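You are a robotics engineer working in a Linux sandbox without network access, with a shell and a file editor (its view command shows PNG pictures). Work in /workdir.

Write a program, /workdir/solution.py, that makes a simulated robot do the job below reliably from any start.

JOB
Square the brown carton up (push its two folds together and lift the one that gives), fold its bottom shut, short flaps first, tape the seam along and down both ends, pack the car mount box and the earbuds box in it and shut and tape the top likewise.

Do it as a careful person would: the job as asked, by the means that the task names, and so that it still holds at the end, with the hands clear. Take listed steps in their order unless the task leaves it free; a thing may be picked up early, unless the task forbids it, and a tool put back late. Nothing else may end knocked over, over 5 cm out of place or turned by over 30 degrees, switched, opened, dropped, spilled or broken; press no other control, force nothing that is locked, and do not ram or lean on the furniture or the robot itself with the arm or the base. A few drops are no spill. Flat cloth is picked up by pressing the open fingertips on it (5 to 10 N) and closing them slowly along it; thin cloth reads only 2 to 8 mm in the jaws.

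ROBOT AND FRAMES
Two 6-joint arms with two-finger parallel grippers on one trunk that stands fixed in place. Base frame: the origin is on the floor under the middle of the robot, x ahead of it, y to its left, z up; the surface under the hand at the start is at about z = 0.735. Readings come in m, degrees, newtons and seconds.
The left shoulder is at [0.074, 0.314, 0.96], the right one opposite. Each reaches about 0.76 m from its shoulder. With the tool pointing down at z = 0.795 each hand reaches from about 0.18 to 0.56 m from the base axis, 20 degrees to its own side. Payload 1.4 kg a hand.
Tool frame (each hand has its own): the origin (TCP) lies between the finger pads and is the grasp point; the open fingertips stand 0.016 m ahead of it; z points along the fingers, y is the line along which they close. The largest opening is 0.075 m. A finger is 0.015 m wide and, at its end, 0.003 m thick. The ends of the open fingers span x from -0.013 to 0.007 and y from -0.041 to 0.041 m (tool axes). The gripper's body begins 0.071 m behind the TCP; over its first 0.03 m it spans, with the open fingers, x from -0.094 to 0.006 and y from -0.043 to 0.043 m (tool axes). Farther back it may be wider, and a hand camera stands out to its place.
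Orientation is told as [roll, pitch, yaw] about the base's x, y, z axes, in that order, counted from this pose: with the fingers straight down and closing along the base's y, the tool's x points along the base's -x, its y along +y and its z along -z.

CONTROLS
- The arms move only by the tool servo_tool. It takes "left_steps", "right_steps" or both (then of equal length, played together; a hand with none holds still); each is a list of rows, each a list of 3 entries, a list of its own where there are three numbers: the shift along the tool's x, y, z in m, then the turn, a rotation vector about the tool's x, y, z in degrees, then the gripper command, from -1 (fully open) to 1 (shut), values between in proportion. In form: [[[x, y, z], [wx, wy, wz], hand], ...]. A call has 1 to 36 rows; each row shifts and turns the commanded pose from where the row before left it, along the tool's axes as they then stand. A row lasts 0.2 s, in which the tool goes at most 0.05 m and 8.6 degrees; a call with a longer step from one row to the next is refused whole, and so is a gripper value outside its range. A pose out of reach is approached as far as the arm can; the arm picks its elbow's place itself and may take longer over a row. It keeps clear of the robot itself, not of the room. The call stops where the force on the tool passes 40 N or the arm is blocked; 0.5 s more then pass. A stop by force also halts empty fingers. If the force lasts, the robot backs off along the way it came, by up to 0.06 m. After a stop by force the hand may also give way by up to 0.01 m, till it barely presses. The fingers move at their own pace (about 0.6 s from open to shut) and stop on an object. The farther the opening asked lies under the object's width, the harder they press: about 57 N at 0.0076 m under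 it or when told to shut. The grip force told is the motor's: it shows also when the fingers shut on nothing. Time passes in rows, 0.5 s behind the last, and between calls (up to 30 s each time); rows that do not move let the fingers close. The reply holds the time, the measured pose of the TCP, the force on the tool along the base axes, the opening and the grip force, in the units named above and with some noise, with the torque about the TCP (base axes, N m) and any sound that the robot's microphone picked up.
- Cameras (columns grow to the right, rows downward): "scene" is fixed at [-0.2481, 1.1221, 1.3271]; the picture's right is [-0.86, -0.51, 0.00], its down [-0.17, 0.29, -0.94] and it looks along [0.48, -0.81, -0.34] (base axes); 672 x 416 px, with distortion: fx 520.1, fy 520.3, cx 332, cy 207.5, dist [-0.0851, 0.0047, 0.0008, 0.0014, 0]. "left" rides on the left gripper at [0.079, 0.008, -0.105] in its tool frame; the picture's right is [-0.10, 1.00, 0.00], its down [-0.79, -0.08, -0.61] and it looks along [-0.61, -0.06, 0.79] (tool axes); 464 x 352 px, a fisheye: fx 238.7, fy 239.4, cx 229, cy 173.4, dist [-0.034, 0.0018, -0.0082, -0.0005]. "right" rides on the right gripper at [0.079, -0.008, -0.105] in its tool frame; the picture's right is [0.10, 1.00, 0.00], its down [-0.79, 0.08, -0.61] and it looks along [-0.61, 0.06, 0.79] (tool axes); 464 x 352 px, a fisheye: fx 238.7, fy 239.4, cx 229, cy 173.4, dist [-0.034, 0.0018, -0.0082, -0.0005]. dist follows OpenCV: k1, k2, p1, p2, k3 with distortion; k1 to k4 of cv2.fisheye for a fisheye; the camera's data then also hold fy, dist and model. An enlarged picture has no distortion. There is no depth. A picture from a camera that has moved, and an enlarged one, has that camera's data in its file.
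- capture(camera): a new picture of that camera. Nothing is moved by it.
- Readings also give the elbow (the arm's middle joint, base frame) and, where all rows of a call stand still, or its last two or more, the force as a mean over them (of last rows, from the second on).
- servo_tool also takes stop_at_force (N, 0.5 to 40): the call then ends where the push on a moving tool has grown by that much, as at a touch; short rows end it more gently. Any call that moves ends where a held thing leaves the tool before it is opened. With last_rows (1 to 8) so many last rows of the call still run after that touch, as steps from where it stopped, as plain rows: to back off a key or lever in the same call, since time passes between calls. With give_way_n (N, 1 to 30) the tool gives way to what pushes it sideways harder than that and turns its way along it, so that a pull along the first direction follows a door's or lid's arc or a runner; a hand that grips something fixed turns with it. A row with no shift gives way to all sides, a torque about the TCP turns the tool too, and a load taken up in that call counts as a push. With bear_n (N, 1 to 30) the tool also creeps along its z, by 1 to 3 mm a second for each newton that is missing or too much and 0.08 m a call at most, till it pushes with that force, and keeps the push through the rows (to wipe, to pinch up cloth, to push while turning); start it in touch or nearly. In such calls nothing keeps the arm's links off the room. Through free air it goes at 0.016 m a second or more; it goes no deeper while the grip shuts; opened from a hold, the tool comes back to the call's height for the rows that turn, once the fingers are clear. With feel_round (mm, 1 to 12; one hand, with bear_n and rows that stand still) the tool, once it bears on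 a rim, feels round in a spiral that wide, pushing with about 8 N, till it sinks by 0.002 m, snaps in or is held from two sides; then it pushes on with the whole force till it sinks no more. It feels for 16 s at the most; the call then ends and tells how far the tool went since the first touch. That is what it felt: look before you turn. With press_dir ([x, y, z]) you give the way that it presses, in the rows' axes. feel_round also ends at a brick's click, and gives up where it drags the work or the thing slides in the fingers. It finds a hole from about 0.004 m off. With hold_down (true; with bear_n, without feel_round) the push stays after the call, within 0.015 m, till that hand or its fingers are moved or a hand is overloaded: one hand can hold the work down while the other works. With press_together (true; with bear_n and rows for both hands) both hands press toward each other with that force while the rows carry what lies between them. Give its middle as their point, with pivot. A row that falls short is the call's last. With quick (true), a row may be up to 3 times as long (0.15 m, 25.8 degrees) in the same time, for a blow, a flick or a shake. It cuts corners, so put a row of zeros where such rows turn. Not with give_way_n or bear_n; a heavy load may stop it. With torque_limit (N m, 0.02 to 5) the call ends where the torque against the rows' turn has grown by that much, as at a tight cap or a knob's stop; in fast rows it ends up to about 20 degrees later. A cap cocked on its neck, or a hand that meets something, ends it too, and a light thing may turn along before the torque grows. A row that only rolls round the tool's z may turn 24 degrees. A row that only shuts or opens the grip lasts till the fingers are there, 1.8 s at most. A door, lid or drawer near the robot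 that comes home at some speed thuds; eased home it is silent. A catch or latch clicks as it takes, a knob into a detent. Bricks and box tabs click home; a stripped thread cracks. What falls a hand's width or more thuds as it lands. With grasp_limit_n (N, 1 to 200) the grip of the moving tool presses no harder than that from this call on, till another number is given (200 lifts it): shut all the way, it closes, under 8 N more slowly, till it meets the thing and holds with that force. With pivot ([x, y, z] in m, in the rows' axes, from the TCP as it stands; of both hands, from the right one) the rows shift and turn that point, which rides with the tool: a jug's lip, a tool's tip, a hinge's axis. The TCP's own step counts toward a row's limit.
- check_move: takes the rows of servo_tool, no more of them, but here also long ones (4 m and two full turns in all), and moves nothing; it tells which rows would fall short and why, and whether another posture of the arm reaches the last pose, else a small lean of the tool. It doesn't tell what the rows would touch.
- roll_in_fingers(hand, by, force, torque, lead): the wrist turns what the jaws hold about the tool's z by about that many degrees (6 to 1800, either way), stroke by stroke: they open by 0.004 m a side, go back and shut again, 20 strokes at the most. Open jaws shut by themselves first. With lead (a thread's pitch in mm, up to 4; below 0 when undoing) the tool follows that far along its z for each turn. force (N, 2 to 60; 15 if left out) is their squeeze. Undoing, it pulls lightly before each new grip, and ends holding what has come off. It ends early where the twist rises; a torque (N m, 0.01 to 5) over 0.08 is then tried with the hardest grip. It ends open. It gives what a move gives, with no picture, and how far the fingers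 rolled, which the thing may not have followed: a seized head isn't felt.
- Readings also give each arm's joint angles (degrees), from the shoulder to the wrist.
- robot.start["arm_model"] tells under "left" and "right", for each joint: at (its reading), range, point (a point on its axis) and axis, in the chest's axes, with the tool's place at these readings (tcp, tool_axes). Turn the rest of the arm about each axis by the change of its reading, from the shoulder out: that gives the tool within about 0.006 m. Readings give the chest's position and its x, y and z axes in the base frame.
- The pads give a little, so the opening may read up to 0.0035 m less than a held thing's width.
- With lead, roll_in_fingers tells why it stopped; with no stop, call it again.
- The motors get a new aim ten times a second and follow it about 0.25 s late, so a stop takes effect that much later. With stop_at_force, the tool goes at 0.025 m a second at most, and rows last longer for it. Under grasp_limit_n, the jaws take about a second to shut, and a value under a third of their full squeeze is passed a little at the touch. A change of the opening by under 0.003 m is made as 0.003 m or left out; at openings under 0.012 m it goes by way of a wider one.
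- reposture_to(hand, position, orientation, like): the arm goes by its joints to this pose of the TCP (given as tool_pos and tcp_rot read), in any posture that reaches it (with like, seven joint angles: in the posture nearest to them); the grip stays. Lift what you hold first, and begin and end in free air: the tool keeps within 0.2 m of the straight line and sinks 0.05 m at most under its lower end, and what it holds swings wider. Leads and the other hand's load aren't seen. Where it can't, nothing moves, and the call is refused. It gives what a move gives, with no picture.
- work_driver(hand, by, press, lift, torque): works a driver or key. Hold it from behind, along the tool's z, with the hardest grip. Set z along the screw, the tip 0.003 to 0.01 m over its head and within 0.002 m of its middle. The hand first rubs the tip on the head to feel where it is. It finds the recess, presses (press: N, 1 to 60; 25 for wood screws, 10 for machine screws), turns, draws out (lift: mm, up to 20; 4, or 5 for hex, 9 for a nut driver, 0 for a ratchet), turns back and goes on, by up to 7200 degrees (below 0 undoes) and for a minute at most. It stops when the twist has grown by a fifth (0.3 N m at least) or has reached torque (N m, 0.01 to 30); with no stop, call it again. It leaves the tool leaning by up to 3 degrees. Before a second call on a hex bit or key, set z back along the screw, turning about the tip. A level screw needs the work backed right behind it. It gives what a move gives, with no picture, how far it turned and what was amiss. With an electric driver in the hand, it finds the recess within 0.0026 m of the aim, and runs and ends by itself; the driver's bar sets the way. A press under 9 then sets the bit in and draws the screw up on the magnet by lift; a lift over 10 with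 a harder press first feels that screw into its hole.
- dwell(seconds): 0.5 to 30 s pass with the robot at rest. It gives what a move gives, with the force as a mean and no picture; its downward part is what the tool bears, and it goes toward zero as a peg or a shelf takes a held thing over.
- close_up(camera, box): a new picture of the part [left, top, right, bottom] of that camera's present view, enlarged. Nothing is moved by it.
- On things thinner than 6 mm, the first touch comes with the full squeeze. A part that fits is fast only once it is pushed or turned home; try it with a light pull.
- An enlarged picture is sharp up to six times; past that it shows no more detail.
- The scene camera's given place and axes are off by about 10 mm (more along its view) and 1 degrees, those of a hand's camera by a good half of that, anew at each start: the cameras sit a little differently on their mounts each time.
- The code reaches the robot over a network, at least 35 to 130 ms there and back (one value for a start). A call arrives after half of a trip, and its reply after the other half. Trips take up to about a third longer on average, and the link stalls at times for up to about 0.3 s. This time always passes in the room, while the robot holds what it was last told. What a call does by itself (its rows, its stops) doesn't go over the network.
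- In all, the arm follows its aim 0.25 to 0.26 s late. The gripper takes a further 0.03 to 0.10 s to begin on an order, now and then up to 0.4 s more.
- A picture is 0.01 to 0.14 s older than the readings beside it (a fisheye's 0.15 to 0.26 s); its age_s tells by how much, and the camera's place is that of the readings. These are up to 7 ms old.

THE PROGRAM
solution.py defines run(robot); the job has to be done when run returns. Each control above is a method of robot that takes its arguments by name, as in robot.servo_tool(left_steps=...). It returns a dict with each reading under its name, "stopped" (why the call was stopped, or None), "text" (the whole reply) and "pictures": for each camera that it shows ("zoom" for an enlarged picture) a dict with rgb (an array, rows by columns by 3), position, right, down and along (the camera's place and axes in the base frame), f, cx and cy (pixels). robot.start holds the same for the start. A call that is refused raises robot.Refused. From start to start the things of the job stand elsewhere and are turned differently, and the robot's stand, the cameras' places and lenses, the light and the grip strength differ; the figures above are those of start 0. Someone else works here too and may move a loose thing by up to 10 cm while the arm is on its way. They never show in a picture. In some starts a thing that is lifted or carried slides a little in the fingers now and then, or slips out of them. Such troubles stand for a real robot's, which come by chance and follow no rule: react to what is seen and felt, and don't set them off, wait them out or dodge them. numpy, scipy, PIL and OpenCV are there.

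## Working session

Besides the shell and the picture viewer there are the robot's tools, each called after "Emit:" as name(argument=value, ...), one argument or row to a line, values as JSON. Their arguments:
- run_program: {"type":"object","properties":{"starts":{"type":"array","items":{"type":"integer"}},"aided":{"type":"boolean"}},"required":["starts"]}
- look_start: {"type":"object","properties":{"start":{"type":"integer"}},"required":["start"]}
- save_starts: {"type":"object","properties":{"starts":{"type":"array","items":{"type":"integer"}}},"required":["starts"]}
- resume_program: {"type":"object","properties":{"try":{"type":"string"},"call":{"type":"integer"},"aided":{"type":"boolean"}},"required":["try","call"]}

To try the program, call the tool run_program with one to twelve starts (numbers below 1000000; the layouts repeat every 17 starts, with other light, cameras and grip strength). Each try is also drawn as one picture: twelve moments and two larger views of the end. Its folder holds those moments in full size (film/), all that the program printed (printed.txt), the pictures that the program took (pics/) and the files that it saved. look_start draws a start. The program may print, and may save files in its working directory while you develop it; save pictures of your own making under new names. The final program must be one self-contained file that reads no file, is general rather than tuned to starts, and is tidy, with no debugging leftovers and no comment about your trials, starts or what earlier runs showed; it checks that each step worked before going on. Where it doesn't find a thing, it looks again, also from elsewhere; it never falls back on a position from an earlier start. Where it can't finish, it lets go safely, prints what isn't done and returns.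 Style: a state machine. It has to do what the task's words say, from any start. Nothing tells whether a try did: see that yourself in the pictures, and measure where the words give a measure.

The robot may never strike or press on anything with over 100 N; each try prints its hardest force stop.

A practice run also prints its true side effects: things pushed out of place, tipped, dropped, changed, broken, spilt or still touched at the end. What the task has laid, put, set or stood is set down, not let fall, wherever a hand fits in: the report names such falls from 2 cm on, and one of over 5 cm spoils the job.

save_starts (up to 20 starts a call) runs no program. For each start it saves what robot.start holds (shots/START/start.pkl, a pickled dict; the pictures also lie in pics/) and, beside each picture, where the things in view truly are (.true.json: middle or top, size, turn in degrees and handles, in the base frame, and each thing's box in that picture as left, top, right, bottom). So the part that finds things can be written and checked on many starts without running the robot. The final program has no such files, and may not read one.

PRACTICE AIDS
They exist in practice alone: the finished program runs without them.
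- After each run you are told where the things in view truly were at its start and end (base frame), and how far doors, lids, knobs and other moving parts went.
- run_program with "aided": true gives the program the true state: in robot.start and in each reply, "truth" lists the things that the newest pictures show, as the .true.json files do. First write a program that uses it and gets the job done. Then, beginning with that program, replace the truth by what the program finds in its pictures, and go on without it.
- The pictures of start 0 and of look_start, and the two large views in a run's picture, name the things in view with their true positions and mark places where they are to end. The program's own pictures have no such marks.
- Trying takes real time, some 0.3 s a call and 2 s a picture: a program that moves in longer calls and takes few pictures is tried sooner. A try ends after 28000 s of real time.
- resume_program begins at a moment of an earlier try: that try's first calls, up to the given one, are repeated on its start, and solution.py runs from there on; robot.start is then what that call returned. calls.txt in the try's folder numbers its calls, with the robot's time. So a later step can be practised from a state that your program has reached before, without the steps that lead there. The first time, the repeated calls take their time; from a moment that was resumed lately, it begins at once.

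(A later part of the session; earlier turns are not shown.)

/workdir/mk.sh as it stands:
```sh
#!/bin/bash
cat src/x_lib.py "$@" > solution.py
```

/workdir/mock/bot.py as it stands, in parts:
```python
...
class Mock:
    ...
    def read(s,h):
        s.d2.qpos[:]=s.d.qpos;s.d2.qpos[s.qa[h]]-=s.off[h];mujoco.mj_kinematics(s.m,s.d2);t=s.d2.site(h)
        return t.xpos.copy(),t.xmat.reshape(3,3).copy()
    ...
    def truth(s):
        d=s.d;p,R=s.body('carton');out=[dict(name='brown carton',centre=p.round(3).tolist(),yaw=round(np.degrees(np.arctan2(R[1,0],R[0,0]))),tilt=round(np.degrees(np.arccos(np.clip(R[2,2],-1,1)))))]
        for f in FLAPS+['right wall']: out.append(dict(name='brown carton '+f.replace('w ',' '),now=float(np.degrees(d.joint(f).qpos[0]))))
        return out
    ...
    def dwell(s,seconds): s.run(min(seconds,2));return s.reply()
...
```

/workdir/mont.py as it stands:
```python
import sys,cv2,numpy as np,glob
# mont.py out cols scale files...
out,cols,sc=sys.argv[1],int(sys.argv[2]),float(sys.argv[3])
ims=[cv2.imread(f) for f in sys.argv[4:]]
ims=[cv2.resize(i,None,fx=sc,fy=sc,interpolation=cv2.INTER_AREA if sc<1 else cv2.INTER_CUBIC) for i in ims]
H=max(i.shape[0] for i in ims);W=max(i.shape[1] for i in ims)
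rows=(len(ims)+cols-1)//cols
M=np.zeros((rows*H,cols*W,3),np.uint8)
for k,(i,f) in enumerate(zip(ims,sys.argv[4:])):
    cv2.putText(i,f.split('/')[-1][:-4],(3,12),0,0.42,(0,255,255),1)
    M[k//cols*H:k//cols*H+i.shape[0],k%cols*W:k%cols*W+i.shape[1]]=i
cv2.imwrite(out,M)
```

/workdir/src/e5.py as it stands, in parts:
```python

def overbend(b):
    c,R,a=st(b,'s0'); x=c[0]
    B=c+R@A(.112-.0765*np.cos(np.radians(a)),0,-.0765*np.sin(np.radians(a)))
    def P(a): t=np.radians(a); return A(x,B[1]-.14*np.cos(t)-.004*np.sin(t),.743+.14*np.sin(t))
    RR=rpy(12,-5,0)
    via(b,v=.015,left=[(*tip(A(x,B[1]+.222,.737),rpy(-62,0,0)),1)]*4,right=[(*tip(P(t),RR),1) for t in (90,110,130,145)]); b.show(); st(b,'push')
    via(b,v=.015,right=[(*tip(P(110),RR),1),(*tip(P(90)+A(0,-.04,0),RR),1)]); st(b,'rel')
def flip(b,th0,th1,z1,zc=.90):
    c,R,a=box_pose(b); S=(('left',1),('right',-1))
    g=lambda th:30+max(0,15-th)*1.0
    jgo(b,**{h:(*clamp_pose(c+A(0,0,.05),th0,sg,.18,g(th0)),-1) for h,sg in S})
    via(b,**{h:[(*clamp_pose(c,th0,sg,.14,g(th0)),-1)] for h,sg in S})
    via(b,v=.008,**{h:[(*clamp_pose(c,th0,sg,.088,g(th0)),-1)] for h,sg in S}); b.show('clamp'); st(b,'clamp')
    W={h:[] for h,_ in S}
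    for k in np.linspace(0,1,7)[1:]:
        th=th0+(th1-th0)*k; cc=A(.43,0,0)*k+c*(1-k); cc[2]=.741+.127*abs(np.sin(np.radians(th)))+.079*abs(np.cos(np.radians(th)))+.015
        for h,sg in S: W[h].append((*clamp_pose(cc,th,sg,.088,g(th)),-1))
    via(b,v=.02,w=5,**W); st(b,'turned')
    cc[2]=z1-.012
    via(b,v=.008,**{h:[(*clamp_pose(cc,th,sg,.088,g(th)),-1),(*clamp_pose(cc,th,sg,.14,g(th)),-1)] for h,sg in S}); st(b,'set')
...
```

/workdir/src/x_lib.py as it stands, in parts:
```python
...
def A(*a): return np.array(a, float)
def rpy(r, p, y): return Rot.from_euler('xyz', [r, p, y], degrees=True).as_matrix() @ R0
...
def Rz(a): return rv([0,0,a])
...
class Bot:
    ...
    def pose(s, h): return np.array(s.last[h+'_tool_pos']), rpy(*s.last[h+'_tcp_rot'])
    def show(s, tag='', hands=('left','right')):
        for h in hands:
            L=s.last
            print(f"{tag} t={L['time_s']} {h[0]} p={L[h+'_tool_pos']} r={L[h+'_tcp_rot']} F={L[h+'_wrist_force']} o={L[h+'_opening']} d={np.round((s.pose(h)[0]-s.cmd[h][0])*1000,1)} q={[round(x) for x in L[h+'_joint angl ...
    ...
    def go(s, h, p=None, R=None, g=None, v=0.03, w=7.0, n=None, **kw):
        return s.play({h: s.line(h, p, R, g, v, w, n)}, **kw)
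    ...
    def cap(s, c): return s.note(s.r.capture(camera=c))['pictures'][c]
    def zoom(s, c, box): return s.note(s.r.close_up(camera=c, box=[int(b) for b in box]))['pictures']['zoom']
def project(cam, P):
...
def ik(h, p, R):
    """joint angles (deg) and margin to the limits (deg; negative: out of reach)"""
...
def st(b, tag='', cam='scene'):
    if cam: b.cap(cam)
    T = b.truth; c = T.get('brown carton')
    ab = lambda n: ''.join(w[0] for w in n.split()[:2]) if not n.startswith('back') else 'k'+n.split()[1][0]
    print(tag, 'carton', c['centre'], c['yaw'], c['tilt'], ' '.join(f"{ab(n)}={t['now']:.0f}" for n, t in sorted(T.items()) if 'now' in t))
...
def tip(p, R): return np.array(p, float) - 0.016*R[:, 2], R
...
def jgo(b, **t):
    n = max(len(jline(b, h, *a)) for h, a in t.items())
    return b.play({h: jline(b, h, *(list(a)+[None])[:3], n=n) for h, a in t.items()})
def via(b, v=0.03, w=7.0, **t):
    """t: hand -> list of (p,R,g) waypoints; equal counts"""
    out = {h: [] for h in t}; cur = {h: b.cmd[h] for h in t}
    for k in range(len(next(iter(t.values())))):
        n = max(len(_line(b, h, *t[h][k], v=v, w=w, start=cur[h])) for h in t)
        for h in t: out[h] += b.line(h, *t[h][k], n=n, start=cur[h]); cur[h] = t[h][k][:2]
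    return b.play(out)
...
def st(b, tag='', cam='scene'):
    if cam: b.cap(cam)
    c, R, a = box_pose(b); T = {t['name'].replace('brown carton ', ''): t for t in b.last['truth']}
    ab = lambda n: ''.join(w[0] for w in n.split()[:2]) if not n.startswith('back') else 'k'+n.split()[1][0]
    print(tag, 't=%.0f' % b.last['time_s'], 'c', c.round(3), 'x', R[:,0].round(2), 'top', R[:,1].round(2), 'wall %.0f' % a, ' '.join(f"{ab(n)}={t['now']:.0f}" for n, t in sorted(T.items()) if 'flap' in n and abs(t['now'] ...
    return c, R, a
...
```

```bash
cd /workdir; ls runs/006_start0 runs/011_start0; ls runs; cut -c1-200 runs/007_start0/printed.txt | tail -30; echo; cut -c1-200 runs/008_start0/printed.txt | tail -30
```

```text
runs/006_start0:
calls.txt
film
film.png
pics
printed.txt
solution.py

runs/011_start0:
calls.txt
film
film.png
pics
printed.txt
solution.py
002_start13
003_start0
004_start15
004_start16
005_start0
006_start0
007_start0
008_start0
009_start0
010_start0
011_start0
!! reach right [ 0.316 -0.042  0.938] [ 60.3862   4.2247 -82.6153] [ 58. -11. 153. -11. 130. 124.] -5.6
!! reach right [ 0.316 -0.042  0.938] [ 60.3862   4.2247 -82.6153] [ 58. -11. 153. -11. 130. 124.] -5.6
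hold t=38.1 l p=[0.4493, 0.0859, 0.9135] r=[-26.0, -16.6, 0.1] F=[1.5, -0.1, 1.3] o=0.0 d=[ 3.1 -0.9 17.5] q=[20, 26, 0, 91, 38, 71, 20] 
!! reach right [ 0.308 -0.042  0.918] [ 60.3862   4.2247 -82.6153] [ 60.  -8. 156. -17. 132. 125.] -7.2
at t=40.1 r p=[0.314, -0.0491, 0.9178] r=[59.7, 2.0, -78.8] F=[-0.5, -0.7, 1.4] o=0.0 d=[ 0.6 -6.7 41.4] q=[55, -10, 0, 157, -19, 126, 118] 
push35 carton [0.425, -0.014, 0.743] -90.0 0 kb=-0 kt=-0 kw=102 fb=0 ft=0 lb=-0 lt=-0 lw=78 rb=-0 rt=-0 rw=78
rel carton [0.425, -0.014, 0.743] -90.0 0 kb=-0 kt=-0 kw=102 fb=0 ft=0 lb=-0 lt=-0 lw=78 rb=-0 rt=-0 rw=78
at t=44.3 r p=[0.3318, -0.0523, 0.9031] r=[60.5, 2.3, -79.3] F=[0.0, 0.8, 2.7] o=0.0 d=[ 2.3 -9.9 44.3] q=[52, -3, 0, 158, -29, 124, 115] 
push60 carton [0.425, -0.014, 0.743] -90.0 0 kb=-0 kt=-0 kw=102 fb=0 ft=0 lb=-0 lt=-0 lw=78 rb=-0 rt=-0 rw=78
rel carton [0.425, -0.014, 0.743] -90.0 0 kb=-0 kt=-0 kw=102 fb=0 ft=0 lb=-0 lt=-0 lw=78 rb=-0 rt=-0 rw=78
at t=49.2 r p=[0.3536, -0.0548, 0.8866] r=[59.4, 1.6, -79.7] F=[-4.1, -2.7, 1.6] o=0.0 d=[ -2.7 -12.4  37.7] q=[47, 4, 0, 156, -34, 120, 112] 
push90 carton [0.426, -0.014, 0.743] -89.0 0 kb=0 kt=-0 kw=103 fb=0 ft=0 lb=-0 lt=-0 lw=77 rb=-0 rt=-0 rw=77
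rel carton [0.426, -0.014, 0.743] -89.0 0 kb=0 kt=-0 kw=103 fb=0 ft=0 lb=-0 lt=-0 lw=77 rb=-0 rt=-0 rw=77
at t=55.2 r p=[0.3872, -0.0494, 0.8981] r=[60.7, 2.4, -79.7] F=[-3.1, -1.3, 0.5] o=0.0 d=[-1.5 -7.  42.1] q=[43, 7, 0, 151, -34, 117, 109] 
push125 carton [0.426, -0.014, 0.743] -89.0 0 kb=1 kt=-0 kw=103 fb=0 ft=0 lb=-0 lt=-0 lw=77 rb=-0 rt=-0 rw=77
rel carton [0.426, -0.014, 0.743] -89.0 0 kb=1 kt=-0 kw=104 fb=1 ft=0 lb=-0 lt=-0 lw=76 rb=-0 rt=-0 rw=76
 carton [0.426, -0.014, 0.743] -89.0 0 kb=1 kt=-0 kw=104 fb=1 ft=0 lb=-0 lt=-0 lw=76 rb=-0 rt=-0 rw=76

hold t=38.1 l p=[0.4585, 0.0018, 0.9149] r=[-11.1, -16.4, 0.2] F=[4.9, -3.0, 1.6] o=0.0 d=[ 2.6 -1.  16.7] q=[34, 43, 0, 61, 56, 90, 33] 
at t=40.8 r p=[0.3147, -0.0728, 0.8866] r=[60.0, 10.0, -72.9] F=[-0.9, 0.6, 2.3] o=0.0 d=[ 0.4  2.5 10. ] q=[44, -2, 0, 169, -46, 108, 112] 
push35 carton [0.425, -0.014, 0.743] -89.0 0 kb=0 kt=-0 kw=102 fb=0 ft=0 lb=-0 lt=-0 lw=78 rb=-0 rt=-0 rw=78
rel carton [0.425, -0.014, 0.743] -90.0 0 kb=0 kt=-0 kw=102 fb=0 ft=0 lb=-0 lt=-0 lw=78 rb=-0 rt=-0 rw=78
at t=45.0 r p=[0.3341, -0.0732, 0.8782] r=[62.1, 11.3, -73.0] F=[-2.1, -0.4, 2.9] o=0.0 d=[ 3.7  2.1 19.3] q=[40, 8, 0, 168, -58, 106, 111] 
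push60 carton [0.431, -0.012, 0.743] -90.0 0 kb=5 kt=-0 kw=106 fb=0 ft=0 lb=-0 lt=-0 lw=74 rb=-0 rt=-0 rw=74
rel carton [0.431, -0.012, 0.743] -90.0 0 kb=2 kt=-0 kw=107 fb=0 ft=0 lb=-0 lt=-0 lw=73 rb=-0 rt=-0 rw=73
at t=49.9 r p=[0.3587, -0.0746, 0.8635] r=[61.2, 10.5, -73.4] F=[-5.0, -1.3, 3.9] o=0.0 d=[ 1.5  0.7 14.5] q=[36, 15, 0, 164, -60, 102, 109] 
push90 carton [0.448, -0.004, 0.743] -90.0 0 kb=3 kt=-0 kw=122 fb=0 ft=0 lb=-0 lt=-0 lw=58 rb=-0 rt=-0 rw=58
rel carton [0.448, -0.004, 0.743] -90.0 0 kb=2 kt=-0 kw=122 fb=0 ft=0 lb=-0 lt=-0 lw=58 rb=-0 rt=-0 rw=58
at t=56.0 r p=[0.3902, -0.0767, 0.8602] r=[59.1, 9.6, -73.6] F=[-1.6, 0.7, -2.3] o=0.0 d=[-3.5 -1.4  1.5] q=[31, 17, 0, 157, -53, 98, 106] 
push130 carton [0.468, 0.002, 0.743] -87.0 0 kb=2 kt=-0 kw=126 fb=0 ft=0 lb=-0 lt=-0 lw=54 rb=-0 rt=-0 rw=54
rel carton [0.468, 0.002, 0.743] -87.0 0 kb=2 kt=-0 kw=127 fb=1 ft=0 lb=-0 lt=-0 lw=53 rb=-0 rt=-0 rw=53
 carton [0.468, 0.002, 0.743] -87.0 0 kb=2 kt=-0 kw=127 fb=1 ft=0 lb=-0 lt=-0 lw=53 rb=-0 rt=-0 rw=53
```

```bash
cd /workdir; python3 - <<'E'
s=open('src/e5.py').read()
i=s.index('def flip')
new='''
def overbend(b):
    c,R,a=st(b,'s0'); x=c[0]
    for top,hold in ((145,6),(160,0),(160,6)):
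        B=c+R@A(.112-.0765*np.cos(np.radians(a)),0,-.0765*np.sin(np.radians(a)))
        def P(a): t=np.radians(a); return A(x,B[1]-.14*np.cos(t)-.004*np.sin(t),.743+.14*np.sin(t))
        RR=rpy(12,-5,0)
        via(b,v=.015,left=[(*tip(A(x,B[1]+.222,.737),rpy(-62 if top<150 else -72,0,0)),1)]*4,right=[(*tip(P(t),RR),1) for t in (90,110,130,top)]); b.show(); st(b,'push')
        if hold: b.r.dwell(seconds=hold); st(b,'held')
        via(b,v=.015,right=[(*tip(P(120),RR),1),(*tip(P(90),RR),1),(*tip(P(60),RR),1)]); st(b,'rel')
        b.r.dwell(seconds=2); c,R,a=st(b,'later')
        if a>87: break
'''
open('src/e5.py','w').write(new+s[i:])
E
./mk.sh src/e5.py
```

```text
(no output)
```

Emit:
resume_program(
  try="010_start0",
  call=23,
  aided=true,
)

```text
start 0: the program ran to its end; ended at 87 s after 34 calls; force stops 0; side effects: none; picture: runs/012_start0/film.png
truly, at the start (base frame, m): brown carton middle [0.435, -0.01, 0.743], turned -90.0 degrees; car mount box middle [0.335, 0.272, 0.765], turned -138.0 degrees; brown carton inside top [0.39, -0.01, 0.819], turned -90.0 degrees; earbuds box middle [0.555, 0.281, 0.757], turned 176.0 degrees; red tape gun middle [0.479, -0.436, 0.77], turned 10.0 degrees; brown carton right bottom flap middle [0.35, -0.196, 0.745], turned to -0.0 degrees (shut 90.0, open 0.0); brown carton back bottom flap middle [0.346, -0.16, 0.752], turned to 0.0 degrees (shut 90.0, open 0.0); short pink lead middle [0.519, 0.688, 0.737]; brown carton back wall middle [0.435, -0.16, 0.752], turned to 178.0 degrees (shut 90.0, open 0.0); short blue lead middle [0.519, 0.773, 0.737]; narrow pink plug middle [0.602, 0.669, 0.739], turned -90.0 degrees; brown carton back top flap middle [0.524, -0.16, 0.752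], turned to 0.0 degrees (shut 90.0, open 0.0); wide pink plug middle [0.601, 0.709, 0.739], turned -90.0 degrees; short white lead middle [0.519, 0.858, 0.737]; narrow blue plug middle [0.602, 0.754, 0.739], turned -90.0 degrees; wide blue plug middle [0.601, 0.794, 0.739], turned -90.0 degrees
truly, at the end (base frame, m): brown carton middle [0.398, 0.034, 0.743], turned -101.0 degrees; car mount box middle [0.334, 0.271, 0.765], turned -144.0 degrees; brown carton inside top [0.355, 0.042, 0.819], turned -101.0 degrees; earbuds box middle [0.555, 0.281, 0.757], turned 176.0 degrees; brown carton left wall middle [0.412, 0.106, 0.81], turned to 59.4 degrees (shut 90.0, open 0.0); brown carton back wall middle [0.384, -0.041, 0.876], turned to 120.6 degrees (shut 90.0, open 0.0); brown carton back top flap middle [0.471, -0.058, 0.876], turned to 0.0 degrees (shut 90.0, open 0.0); brown carton right top flap middle [0.454, -0.129, 0.808], turned to 0.5 degrees (shut 90.0, open 0.0); brown carton right wall middle [0.37, -0.113, 0.808], turned to 59.4 degrees (shut 90.0, open 0.0); brown carton left top flap middle [0.496, 0.091, 0.811], turned to -1.1 degrees (shut 90.0, open 0.0); brown carton left bottom flap middle [0.329, 0.122, 0.81], turned to -0.0 degrees (shut 90.0, open 0.0); brown carton back bottom flap middle [0.297, -0.025, 0.876], turned to 0.0 degrees (shut 90.0, open 0.0); brown carton right bottom flap middle [0.287, -0.097, 0.808], turned to -0.0 degrees (shut 90.0, open 0.0); packing board middle [0.485, -0.085, 0.738], turned -90.0 degrees; brown carton front top flap middle [0.486, 0.017, 0.744], turned to 1.2 degrees (shut 90.0, open 0.0); brown carton front bottom flap middle [0.311, 0.05, 0.743], turned to 0.6 degrees (shut 90.0, open 0.0)
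truly, parts that move: brown carton right bottom flap turns from 90 (shut) to 0 (open) degrees: -0 at the start, -0 to -0 on the way, -0 at the end; brown carton back bottom flap turns from 90 (shut) to 0 (open) degrees: 0 at the start, 0 to 0 on the way, 0 at the end; brown carton back wall turns from 90 (shut) to 0 (open) degrees: 178 at the start, 45 to 178 on the way, 120.6 at the end; brown carton back top flap turns from 90 (shut) to 0 (open) degrees: 0 at the start, 0 to 0 on the way, 0 at the end; brown carton right wall turns from 90 (shut) to 0 (open) degrees: 87.3 at the start, 44 to 135 on the way, 59.4 at the end; brown carton left wall turns from 90 (shut) to 0 (open) degrees: 87.3 at the start, 44 to 135 on the way, 59.4 at the end; brown carton right top flap turns from 90 (shut) to 0 (open) degrees: -0 at the start, -0 to 0.5 on the way, 0.5 at the end; brown carton left top flap turns from 90 (shut) to 0 (open) degrees: -0 at the start, -1.1 to -0 on the way, -1.1 at the end
 x [-0.06 -1.   -0.06] top [ 1.   -0.06  0.  ] wall 135 
held t=32 c [0.423 0.065 0.808] x [-0.06 -1.   -0.06] top [ 1.   -0.06  0.  ] wall 135 
rel t=42 c [0.423 0.009 0.826] x [-0.03 -1.   -0.06] top [ 1.   -0.03  0.  ] wall 88 
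later t=42 c [0.423 0.009 0.826] x [-0.03 -1.   -0.06] top [ 1.   -0.03  0.  ] wall 88 
 t=47 c [0.42  0.01  0.819] x [-0.01 -1.    0.  ] top [ 1.   -0.01  0.  ] wall 84 
clamp t=53.4 l p=[0.4387, 0.1345, 0.8403] r=[-71.0, 17.7, 54.1] F=[1.6, 10.5, 5.3] o=0.0748 d=[28.4 25.4 15.1] q=[5, 42, 0, 147, -76, 55, 96] 
clamp t=53.4 r p=[0.4187, -0.1136, 0.8219] r=[63.8, 20.5, -56.3] F=[-1.9, -11.4, 2.8] o=0.0751 d=[  8.4 -24.1  -3.3] q=[10, 40, 0, 149, -70, 60, 97] 
clamp t=53 c [0.419 0.014 0.82 ] x [-0.07 -1.    0.  ] top [ 1.   -0.07 -0.  ] wall 91 
turned t=59 c [0.418 0.001 0.823] x [-0.07 -1.   -0.  ] top [ 0.99 -0.07 -0.08] wall 88 ft=5
set t=62 c [ 0.417 -0.013  0.821] x [-0.06 -1.   -0.  ] top [ 0.99 -0.06 -0.08] wall 76 ft=5 lt=-1
 t=70.3 l p=[0.4175, 0.0773, 0.9182] r=[-2.5, -52.9, -92.7] F=[-0.5, 1.6, -1.1] o=0.0 d=[-5.6  2.6 -2.2] q=[18, 24, 0, 97, 44, 39, -69] 
 t=70.3 r p=[0.4008, -0.1008, 0.9297] r=[1.7, -51.8, 85.7] F=[-2.1, -1.8, 0.0] o=0.0 d=[-11.    0.7   9.3] q=[16, 14, 0, 108, 36, 42, -61] 
push45 t=70 c [ 0.391 -0.009  0.814] x [-0.19 -0.98  0.  ] top [ 0.98 -0.19  0.  ] wall 67 ft=1 lt=-1
rel t=72 c [ 0.391 -0.009  0.814] x [-0.19 -0.98  0.  ] top [ 0.98 -0.19  0.  ] wall 67 ft=1 lt=-1
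 t=74.5 l p=[0.4163, 0.0508, 0.8975] r=[0.1, -40.3, -94.8] F=[1.0, 0.7, 1.4] o=0.0 d=[-5.4 -2.3 12.2] q=[26, 27, 0, 94, 43, 53, -63] 
 t=74.5 r p=[0.4053, -0.0799, 0.894] r=[0.1, -38.6, 86.9] F=[-3.2, -1.3, 0.5] o=0.0 d=[-7.9  0.   8.7] q=[24, 20, 0, 104, 36, 56, -57] 
push90 t=74 c [ 0.391 -0.013  0.812] x [-0.19 -0.98 -0.  ] top [ 0.98 -0.19 -0.  ] wall 64 ft=1 lt=-1
rel t=77 c [ 0.391 -0.013  0.812] x [-0.19 -0.98 -0.  ] top [ 0.98 -0.19 -0.  ] wall 64 ft=1 lt=-1
 t=79.6 l p=[0.4194, 0.0533, 0.8598] r=[0.4, -28.4, -95.2] F=[0.4, -1.0, -0.3] o=0.0 d=[-2.8 -7.2  9.1] q=[30, 32, 0, 91, 44, 64, -62] 
 t=79.6 r p=[0.4087, -0.0899, 0.8643] r=[-0.3, -25.9, 86.4] F=[-0.3, -1.9, 2.7] o=0.0 d=[-4.  -2.6 13.6] q=[27, 26, 0, 99, 40, 68, -56] 
push130 t=80 c [ 0.389 -0.021  0.797] x [-0.19 -0.98 -0.  ] top [ 0.98 -0.19  0.  ] wall 44 ft=1 lt=-1
rel t=82 c [ 0.391 -0.004  0.809] x [-0.19 -0.98 -0.  ] top [ 0.98 -0.19 -0.  ] wall 59 ft=1 lt=-1
later t=82 c [ 0.391 -0.004  0.809] x [-0.19 -0.98 -0.  ] top [ 0.98 -0.19 -0.  ] wall 59 ft=1 lt=-1
```

```bash
cd /workdir; cut -c1-200 runs/012*/printed.txt | head -22
```

```text
s0 t=28 c [ 0.433 -0.001  0.82 ] x [ 0.   -1.   -0.01] top [1. 0. 0.] wall 87 
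 t=31.7 l p=[0.4343, 0.1286, 0.748] r=[-62.8, 1.2, 0.8] F=[-3.3, 1.4, 2.8] o=0.0 d=[1.5 1.4 3.5] q=[3, 60, 0, 94, 19, 27, 9] 
 t=31.7 r p=[0.4209, -0.0278, 0.8507] r=[8.1, -3.4, 0.4] F=[-5.1, -7.8, 1.1] o=0.0 d=[-10.6 -27.9  11.8] q=[32, 46, 0, 69, 57, 85, 32] 
push t=32 c [0.423 0.065 0.808] x [-0.06 -1.   -0.06] top [ 1.   -0.06  0.  ] wall 135 
held t=32 c [0.423 0.065 0.808] x [-0.06 -1.   -0.06] top [ 1.   -0.06  0.  ] wall 135 
rel t=42 c [0.423 0.009 0.826] x [-0.03 -1.   -0.06] top [ 1.   -0.03  0.  ] wall 88 
later t=42 c [0.423 0.009 0.826] x [-0.03 -1.   -0.06] top [ 1.   -0.03  0.  ] wall 88 
 t=47 c [0.42  0.01  0.819] x [-0.01 -1.    0.  ] top [ 1.   -0.01  0.  ] wall 84 
clamp t=53.4 l p=[0.4387, 0.1345, 0.8403] r=[-71.0, 17.7, 54.1] F=[1.6, 10.5, 5.3] o=0.0748 d=[28.4 25.4 15.1] q=[5, 42, 0, 147, -76, 55, 96] 
clamp t=53.4 r p=[0.4187, -0.1136, 0.8219] r=[63.8, 20.5, -56.3] F=[-1.9, -11.4, 2.8] o=0.0751 d=[  8.4 -24.1  -3.3] q=[10, 40, 0, 149, -70, 60, 97] 
clamp t=53 c [0.419 0.014 0.82 ] x [-0.07 -1.    0.  ] top [ 1.   -0.07 -0.  ] wall 91 
turned t=59 c [0.418 0.001 0.823] x [-0.07 -1.   -0.  ] top [ 0.99 -0.07 -0.08] wall 88 ft=5
set t=62 c [ 0.417 -0.013  0.821] x [-0.06 -1.   -0.  ] top [ 0.99 -0.06 -0.08] wall 76 ft=5 lt=-1
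 t=70.3 l p=[0.4175, 0.0773, 0.9182] r=[-2.5, -52.9, -92.7] F=[-0.5, 1.6, -1.1] o=0.0 d=[-5.6  2.6 -2.2] q=[18, 24, 0, 97, 44, 39, -69] 
 t=70.3 r p=[0.4008, -0.1008, 0.9297] r=[1.7, -51.8, 85.7] F=[-2.1, -1.8, 0.0] o=0.0 d=[-11.    0.7   9.3] q=[16, 14, 0, 108, 36, 42, -61] 
push45 t=70 c [ 0.391 -0.009  0.814] x [-0.19 -0.98  0.  ] top [ 0.98 -0.19  0.  ] wall 67 ft=1 lt=-1
rel t=72 c [ 0.391 -0.009  0.814] x [-0.19 -0.98  0.  ] top [ 0.98 -0.19  0.  ] wall 67 ft=1 lt=-1
 t=74.5 l p=[0.4163, 0.0508, 0.8975] r=[0.1, -40.3, -94.8] F=[1.0, 0.7, 1.4] o=0.0 d=[-5.4 -2.3 12.2] q=[26, 27, 0, 94, 43, 53, -63] 
 t=74.5 r p=[0.4053, -0.0799, 0.894] r=[0.1, -38.6, 86.9] F=[-3.2, -1.3, 0.5] o=0.0 d=[-7.9  0.   8.7] q=[24, 20, 0, 104, 36, 56, -57] 
push90 t=74 c [ 0.391 -0.013  0.812] x [-0.19 -0.98 -0.  ] top [ 0.98 -0.19 -0.  ] wall 64 ft=1 lt=-1
rel t=77 c [ 0.391 -0.013  0.812] x [-0.19 -0.98 -0.  ] top [ 0.98 -0.19 -0.  ] wall 64 ft=1 lt=-1
 t=79.6 l p=[0.4194, 0.0533, 0.8598] r=[0.4, -28.4, -95.2] F=[0.4, -1.0, -0.3] o=0.0 d=[-2.8 -7.2  9.1] q=[30, 32, 0, 91, 44, 64, -62] 
```

```bash
cd /workdir; ls runs/012_start0/pics runs/012_start0/film; python3 mont.py v/a.png 3 0.7 $(ls runs/012_start0/pics/*scene.png | sed -n '6,11p')
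```

```text
runs/012_start0/film:
00_28s.png
01_28s.png
02_38s.png
03_42s.png
04_47s.png
05_54s.png
06_59s.png
07_68s.png
08_72s.png
09_77s.png
10_82s.png
11_87s.png

runs/012_start0/pics:
029_scene.json
029_scene.png
030_scene.json
030_scene.png
032_scene.json
032_scene.png
035_scene.json
035_scene.png
037_scene.json
037_scene.png
039_scene.json
039_scene.png
041_scene.json
041_scene.png
046_scene.json
046_scene.png
049_scene.json
049_scene.png
051_scene.json
051_scene.png
055_scene.json
055_scene.png
057_scene.json
057_scene.png
059_scene.json
059_scene.png
061_scene.json
061_scene.png
063_scene.json
063_scene.png
065_scene.json
065_scene.png
067_scene.json
067_scene.png
```

View /workdir/v/a.png

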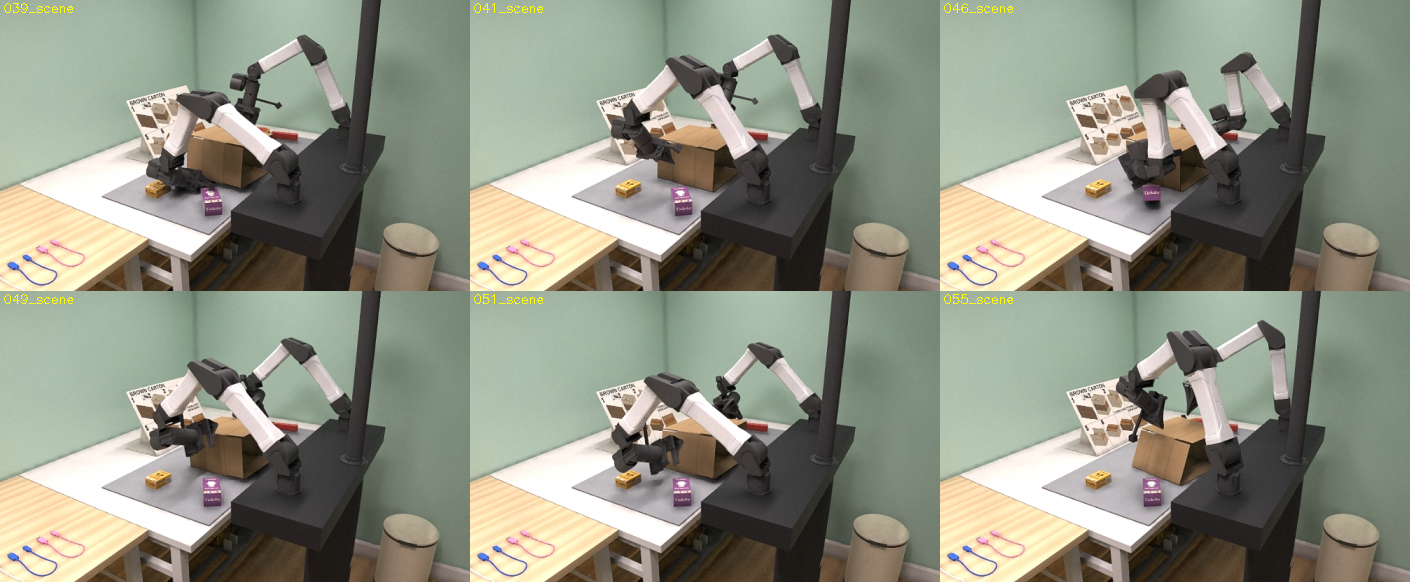

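```bash
cd /workdir; ls v/ runs/005_start0/pics runs/003_start0/pics | head -120; cat src/search.py
```

```text
runs/003_start0/pics:
000_left.json
000_left.png
000_right.json
000_right.png
000_scene.json
000_scene.png
003_right.json
003_right.png
004_zoom.json
004_zoom.png
008_right.json
008_right.png
009_zoom.json
009_zoom.png
014_right.json
014_right.png
015_zoom.json
015_zoom.png
020_right.json
020_right.png
021_zoom.json
021_zoom.png

runs/005_start0/pics:
000_left.json
000_left.png
000_right.json
000_right.png
000_scene.json
000_scene.png
008_scene.json
008_scene.png
010_scene.json
010_scene.png
012_scene.json
012_scene.png
014_scene.json
014_scene.png

v/:
a.png
m.png
scenes0.png
scenes1.png
exec(open('src/x_lib.py').read())
import itertools
def ikv(h,P,R):
    sg=1.0 if h=='right' else -1.0
    W=P+R@A(-0.044,0,-0.1663)-A(0.06,-0.3*sg,0.96)
    az=np.arctan2(W[...,1],W[...,0]);c,s=np.cos(az),np.sin(az)
    def loc(v): return np.stack([c*v[...,0]+s*v[...,1],-s*v[...,0]+c*v[...,1],v[...,2]+0*c],-1)
    z=loc(R[...,2]);x=loc(R[...,0]);y=loc(R[...,1])
    pit=np.arctan2(-z[...,0],-z[...,2]);rol=np.arcsin(np.clip(z[...,1],-1,1))
    f=np.stack([np.cos(pit),0*pit,-np.sin(pit)],-1)
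    yw=np.arctan2(-(y*f).sum(-1),-(x*f).sum(-1))
    r=np.hypot(W[...,0],W[...,1])-0.02+0.074*np.sin(pit);hz=W[...,2]+0.074*np.cos(pit)
    l1,l2,off=0.264,np.hypot(0.245,0.06),np.degrees(np.arctan2(0.06,0.245))
    cc=(r*r+hz*hz-l1*l1-l2*l2)/(2*l1*l2);e=np.arccos(np.clip(cc,-1,1))
    q2=np.degrees(np.arctan2(r,hz)-np.arctan2(l2*np.sin(e),l1+l2*np.cos(e)));q3=np.degrees(e)+off
    q=np.stack([sg*np.degrees(az),q2,q3,np.degrees(pit)+180-q2-q3,90-sg*np.degrees(rol),-sg*np.degrees(yw)],-1)
    m=np.minimum(np.minimum((q-QLO).min(-1),(QHI-q).min(-1)),np.where(cc<1,np.degrees(e)-15,-15-100*(cc-1)))
    return q,m,W+A(0.06,-0.3*sg,0.96)
if __name__=='__main__':
  print(ikv('right',A(0.4226, -0.263, 0.8202),rpy(7.3, -11.3, -87.8))[0])
  L=0.222
  path=[(-L/2-.012,-.055,-5),(-L/2-.012,0,0),(-L/2,.012,15),(0,.012,45),(L/2,.012,80),(L/2+.012,0,100),(L/2+.012,-.055,100),(L/2+.012,-.055,80)]
  res=[]
  CX,CY=np.meshgrid(np.arange(0.40,0.56,0.03),np.arange(-0.35,0.12,0.04));C=np.stack([CX.ravel(),CY.ravel(),0*CX.ravel()],-1)
  for h,gr in itertools.product(('left','right'),('G1','G2')):
    best=[]
    for be in (range(-30,56,10) if gr=='G1' else range(-50,41,10)):
      cb,sb=np.cos(np.radians(be)),np.sin(np.radians(be))
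      z=A(sb,0,-cb);y=A(0,1,0) if gr=='G1' else A(0,-1,0);T=np.stack([np.cross(y,z),y,z],1)
      for psi in range(0,360,10):
        t=Rz(psi)@A(1,0,0);d=A(0,0,-1);mm=np.full(len(C),99.);
        for top in (0.917,0.846):
          for s,dz,a in path:
            ca,sa=np.cos(np.radians(a)),np.sin(np.radians(a));X=d*ca-t*sa;Y=-t*ca-d*sa;G=np.stack([X,Y,np.cross(X,Y)],1)
            P=C+t*s+A(0,0,top+dz)-G@A(0.2235-0.02,-0.034,0)
            q,m,W=ikv(h,P,G@T)
            for pt,rad in ((W,0.045),(P-G@A(0.085,0,0),0.02),(P+G@T@A(0.079,0,-0.105),0.025),(P+G@T@A(-0.044,0,-0.09),0.05)):
                cl=np.minimum(pt[:,2]-0.741,np.hypot(np.maximum(pt[:,0]-0.15,0),np.maximum(pt[:,2]-0.87,0)))-rad
                m=np.minimum(m,cl*1000)
            mm=np.minimum(mm,m)
        i=mm.argmax();best.append((round(mm[i],1),be,psi,C[i,:2].round(2).tolist()))
    best.sort(reverse=True);print(h,gr,best[:7])
```

```bash
cd /workdir; python3 mont.py v/a.png 2 0.8 runs/003_start0/pics/*zoom.png; python3 -c "
from PIL import Image; print(Image.open('/workdir/runs/003_start0/pics/004_zoom.png').size)"
```

```text
(464, 464)
```

View /workdir/v/a.png

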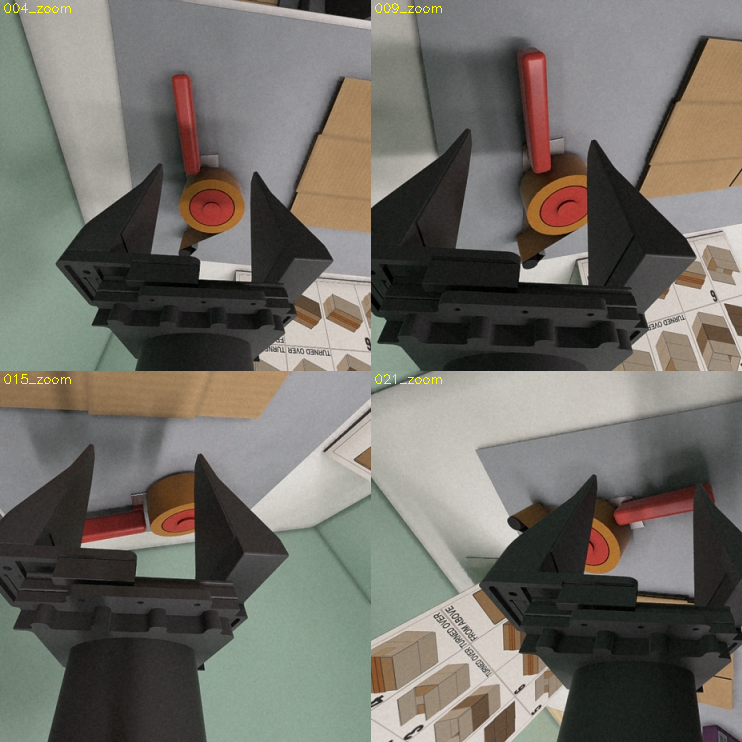

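```bash
cd /workdir; cat >> src/x_lib.py <<'E'
def gun_pose(b):
    t = b.truth['red tape gun']; return np.array(t['centre']), t
def look_pose(target, R, d=0.2, off=15):
    """TCP pose from which the hand camera has target at distance d, off degrees from tool z toward the fingers"""
    o = np.radians(off); return np.array(target) - R @ A(0.079 - d*np.sin(o), 0, -0.105 + d*np.cos(o)), R
def zoom_at(b, cam, P, half=60):
    c = b.cap(cam); u, v = project(c, P)[0]; H, W = c['rgb'].shape[:2]
    u = np.clip(u, half, W-half); v = np.clip(v, half, H-half)
    return b.zoom(cam, [u-half, v-half, u+half, v+half])
E
cat > src/e6.py <<'E'
def run(robot):
    b = Bot(robot); c,t=gun_pose(b); print(t)
    Rg=Rz(t['yaw']); p=c+Rg@A(.03,0,0); R=rpy(0,0,t['yaw'])
    via(b,right=[(p+A(0,0,.09),R,-1)],left=[(A(.35,.3,.95),rpy(0,0,0),-1)])
    via(b,v=.015,right=[(p+A(0,0,-.006),R,-1)]); b.show('at',['right'])
    b.go('right',g=1,n=5); b.show('shut',['right']); print(b.last['right_finger_force'])
    via(b,v=.015,right=[(p+A(0,0,.08),R,1)]); b.show('up',['right']); b.cap('right'); print(gun_pose(b)[1])
    R=rpy(0,0,90); p=A(.40,-.14,.83)
    via(b,right=[(p,R,1)]); b.show('view',['right'])
    nose=b.pose('right')[0]+A(.02,.185,-.01)
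    for RL,d in ((rpy(0,0,-90),.17),(rpy(-45,0,-60),.17),(rpy(0,-45,0),.17)):
        P=look_pose(nose,RL,d,12)
        jgo(b,left=(*P,-1)); zoom_at(b,'left',nose,75); print(gun_pose(b)[1])
    print(robot.dwell(seconds=1)['text'])
E
./mk.sh src/e6.py; python3 - <<'E'
exec(open('/workdir/src/x_lib.py').read())
nose=A(.42,.045,.82)
for RL,d in ((rpy(0,0,-90),.17),(rpy(-45,0,-60),.17),(rpy(0,-45,0),.17)):
    P=look_pose(nose,RL,d,12); print(P[0],ik('left',*P))
E
```

```text
[0.42   0.0013 0.8813] (array([ 43.5859,  58.8864,  39.1483,  81.9653,  90.    , -46.4141]), np.float64(6.034713866514565))
[0.4794 0.0289 0.8633] (array([ 24.7528,  82.1309,  13.7608, 114.0978,  54.727 , -44.9818]), np.float64(-101.44147809322283))
[0.4075 0.045  0.8942] (array([ 44.3278,  16.4845, 113.1448,  14.7925, 119.6104,  34.6331]), np.float64(58.389588444345435))
```

Emit:
run_program(
  starts=[0],
  aided=true,
)

```text
start 0: the program crashed; ended at 15 s after 10 calls; force stops 0; side effects: tape gun is still touched; picture: runs/013_start0/film.png
truly, at the start (base frame, m): brown carton middle [0.435, -0.01, 0.743], turned -90.0 degrees; car mount box middle [0.335, 0.272, 0.765], turned -138.0 degrees; brown carton inside top [0.39, -0.01, 0.819], turned -90.0 degrees; earbuds box middle [0.555, 0.281, 0.757], turned 176.0 degrees; red tape gun middle [0.479, -0.436, 0.77], turned 10.0 degrees; brown carton right bottom flap middle [0.35, -0.196, 0.745], turned to -0.0 degrees (shut 90.0, open 0.0); brown carton back bottom flap middle [0.346, -0.16, 0.752], turned to 0.0 degrees (shut 90.0, open 0.0); short pink lead middle [0.519, 0.688, 0.737]; brown carton back wall middle [0.435, -0.16, 0.752], turned to 178.0 degrees (shut 90.0, open 0.0); short blue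 lead middle [0.519, 0.773, 0.737]; narrow pink plug middle [0.602, 0.669, 0.739], turned -90.0 degrees; brown carton back top flap middle [0.524, -0.16, 0.752], turned to 0.0 degrees (shut 90.0, open 0.0); wide pink plug middle [0.601, 0.709, 0.739], turned -90.0 degrees; short white lead middle [0.519, 0.858, 0.737]; narrow blue plug middle [0.602, 0.754, 0.739], turned -90.0 degrees; wide blue plug middle [0.601, 0.794, 0.739], turned -90.0 degrees
truly, at the end (base frame, m): brown carton middle [0.338, 0.207, 0.743], turned -75.0 degrees; car mount box middle [0.298, 0.364, 0.765], turned -165.0 degrees; brown carton inside top [0.295, 0.195, 0.82], turned -75.0 degrees; earbuds box middle [0.555, 0.281, 0.757], turned 176.0 degrees; red tape gun middle [0.406, -0.171, 0.778], turned 88.0 degrees; packing board middle [0.485, -0.085, 0.738], turned -90.0 degrees; brown carton back top flap middle [0.462, 0.085, 0.752], turned to 0.0 degrees (shut 90.0, open 0.0); brown carton back wall middle [0.377, 0.062, 0.752], turned to 178.0 degrees (shut 90.0, open 0.0); brown carton right top flap middle [0.468, 0.05, 0.745], turned to 0.0 degrees (shut 90.0, open 0.0); brown carton right bottom flap middle [0.304, 0.006, 0.745], turned to -0.0 degrees (shut 90.0, open 0.0); brown carton back bottom flap middle [0.291, 0.039, 0.752], turned to 0.0 degrees (shut 90.0, open 0.0); brown carton front top flap middle [0.424, 0.23, 0.743], turned to 0.1 degrees (shut 90.0, open 0.0); brown carton left top flap middle [0.411, 0.262, 0.749], turned to 0.0 degrees (shut 90.0, open 0.0); brown carton left wall middle [0.329, 0.24, 0.749], turned to 2.0 degrees (shut 90.0, open 0.0); brown carton front bottom flap middle [0.252, 0.184, 0.743], turned to 0.0 degrees (shut 90.0, open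 0.0); brown carton left bottom flap middle [0.247, 0.219, 0.749], turned to 0.0 degrees (shut 90.0, open 0.0)
truly, parts that move: brown carton right bottom flap turns from 90 (shut) to 0 (open) degrees: -0 at the start, -0 to -0 on the way, -0 at the end; brown carton back bottom flap turns from 90 (shut) to 0 (open) degrees: 0 at the start, 0 to 0 on the way, 0 at the end; brown carton back wall turns from 90 (shut) to 0 (open) degrees: 178 at the start, 178 to 178 on the way, 178 at the end; brown carton back top flap turns from 90 (shut) to 0 (open) degrees: 0 at the start, 0 to 0 on the way, 0 at the end; brown carton left bottom flap turns from 90 (shut) to 0 (open) degrees: 0 at the start, 0 to 0 on the way, 0 at the end; brown carton left wall turns from 90 (shut) to 0 (open) degrees: 2 at the start, 2 to 2 on the way, 2 at the end; brown carton front bottom flap turns from 90 (shut) to 0 (open) degrees: 0 at the start, 0 to 0 on the way, 0 at the end; brown carton left top flap turns from 90 (shut) to 0 (open) degrees: 0 at the start, 0 to 0 on the way, 0 at the end
{'name': 'red tape gun', 'centre': [0.479, -0.436, 0.77], 'size': [0.307, 0.125, 0.058], 'yaw': 10.0, 'tilt': 0, 'foot_top_z': [0.741, 0.799], 'handles': [[0.39, -0.47, 0.77]]}
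at t=4.7 r p=[0.5082, -0.4337, 0.8117] r=[-0.3, -0.4, 9.5] F=[-6.4, 2.5, 14.8] o=0.0751 d=[-0.3 -2.9 47.7] q=[-14, 63, 0, 48, 69, 90, -24] 
shut t=6.8 r p=[0.5057, -0.4217, 0.8108] r=[1.6, 0.0, 10.1] F=[0.2, 0.8, 14.9] o=0.0269 d=[-2.8  9.1 46.8] q=[-14, 63, 0, 48, 70, 88, -24] 
57.2
up t=8.6 r p=[0.5093, -0.4245, 0.8342] r=[1.9, 0.7, 9.8] F=[-5.3, 1.4, -4.8] o=0.0269 d=[  0.8   6.3 -15.8] q=[-14, 65, 0, 38, 78, 88, -24] 
{'name': 'red tape gun', 'centre': [0.481, -0.439, 0.792], 'size': [0.307, 0.125, 0.058], 'yaw': 10.0, 'tilt': 1, 'foot_top_z': [0.762, 0.822], 'handles': [[0.392, -0.472, 0.793]]}
view t=11.7 r p=[0.3958, -0.1493, 0.8177] r=[1.5, 1.6, 88.4] F=[0.5, -0.5, -4.9] o=0.0269 d=[ -4.2  -9.3 -12.3] q=[30, 36, 0, 96, 51, 91, -58] 
{'name': 'red tape gun', 'centre': [0.406, -0.171, 0.778], 'size': [0.307, 0.125, 0.058], 'yaw': 88.0, 'tilt': 3, 'foot_top_z': [0.745, 0.812], 'handles': [[0.42, -0.265, 0.78]]}
!! reach left [0.475 0.02  0.851] [-45.   0. -60.] [ 26.  83.  14. 112.  54. -44.] -99.6
!! reach left [0.475 0.02  0.851] [-45.   0. -60.] [ 26.  83.  14. 112.  54. -44.] -99.6
Traceback (most recent call last):
  File "solution.py", line 185, in run
    jgo(b,left=(*P,-1)); zoom_at(b,'left',nose,75); print(gun_pose(b)[1])
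    ~~~^^^^^^^^^^^^^^^^
  File "solution.py", line 130, in jgo
    return b.play({h: jline(b, h, *(list(a)+[None])[:3], n=n) for h, a in t.items()})
           ~~~~~~^^^^^^^^^^^^^^^^^^^^^^^^^^^^^^^^^^^^^^^^^^^^^^^^^^^^^^^^^^^^^^^^^^^^
  File "solution.py", line 40, in play
    rep = s.note(s.r.servo_tool(**args, **kw))
                 ~~~~~~~~~~~~~~^^^^^^^^^^^^^^
Refused: row 8 steps farther than a row can; nothing moved
```

```bash
cd /workdir; python3 mont.py v/a.png 3 1 runs/013_start0/pics/*zoom.png; cut -c1-420 runs/013_start0/printed.txt | head -12
```

```text
{'name': 'red tape gun', 'centre': [0.479, -0.436, 0.77], 'size': [0.307, 0.125, 0.058], 'yaw': 10.0, 'tilt': 0, 'foot_top_z': [0.741, 0.799], 'handles': [[0.39, -0.47, 0.77]]}
at t=4.7 r p=[0.5082, -0.4337, 0.8117] r=[-0.3, -0.4, 9.5] F=[-6.4, 2.5, 14.8] o=0.0751 d=[-0.3 -2.9 47.7] q=[-14, 63, 0, 48, 69, 90, -24] 
shut t=6.8 r p=[0.5057, -0.4217, 0.8108] r=[1.6, 0.0, 10.1] F=[0.2, 0.8, 14.9] o=0.0269 d=[-2.8  9.1 46.8] q=[-14, 63, 0, 48, 70, 88, -24] 
57.2
up t=8.6 r p=[0.5093, -0.4245, 0.8342] r=[1.9, 0.7, 9.8] F=[-5.3, 1.4, -4.8] o=0.0269 d=[  0.8   6.3 -15.8] q=[-14, 65, 0, 38, 78, 88, -24] 
{'name': 'red tape gun', 'centre': [0.481, -0.439, 0.792], 'size': [0.307, 0.125, 0.058], 'yaw': 10.0, 'tilt': 1, 'foot_top_z': [0.762, 0.822], 'handles': [[0.392, -0.472, 0.793]]}
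view t=11.7 r p=[0.3958, -0.1493, 0.8177] r=[1.5, 1.6, 88.4] F=[0.5, -0.5, -4.9] o=0.0269 d=[ -4.2  -9.3 -12.3] q=[30, 36, 0, 96, 51, 91, -58] 
{'name': 'red tape gun', 'centre': [0.406, -0.171, 0.778], 'size': [0.307, 0.125, 0.058], 'yaw': 88.0, 'tilt': 3, 'foot_top_z': [0.745, 0.812], 'handles': [[0.42, -0.265, 0.78]]}
!! reach left [0.475 0.02  0.851] [-45.   0. -60.] [ 26.  83.  14. 112.  54. -44.] -99.6
!! reach left [0.475 0.02  0.851] [-45.   0. -60.] [ 26.  83.  14. 112.  54. -44.] -99.6
Traceback (most recent call last):
```

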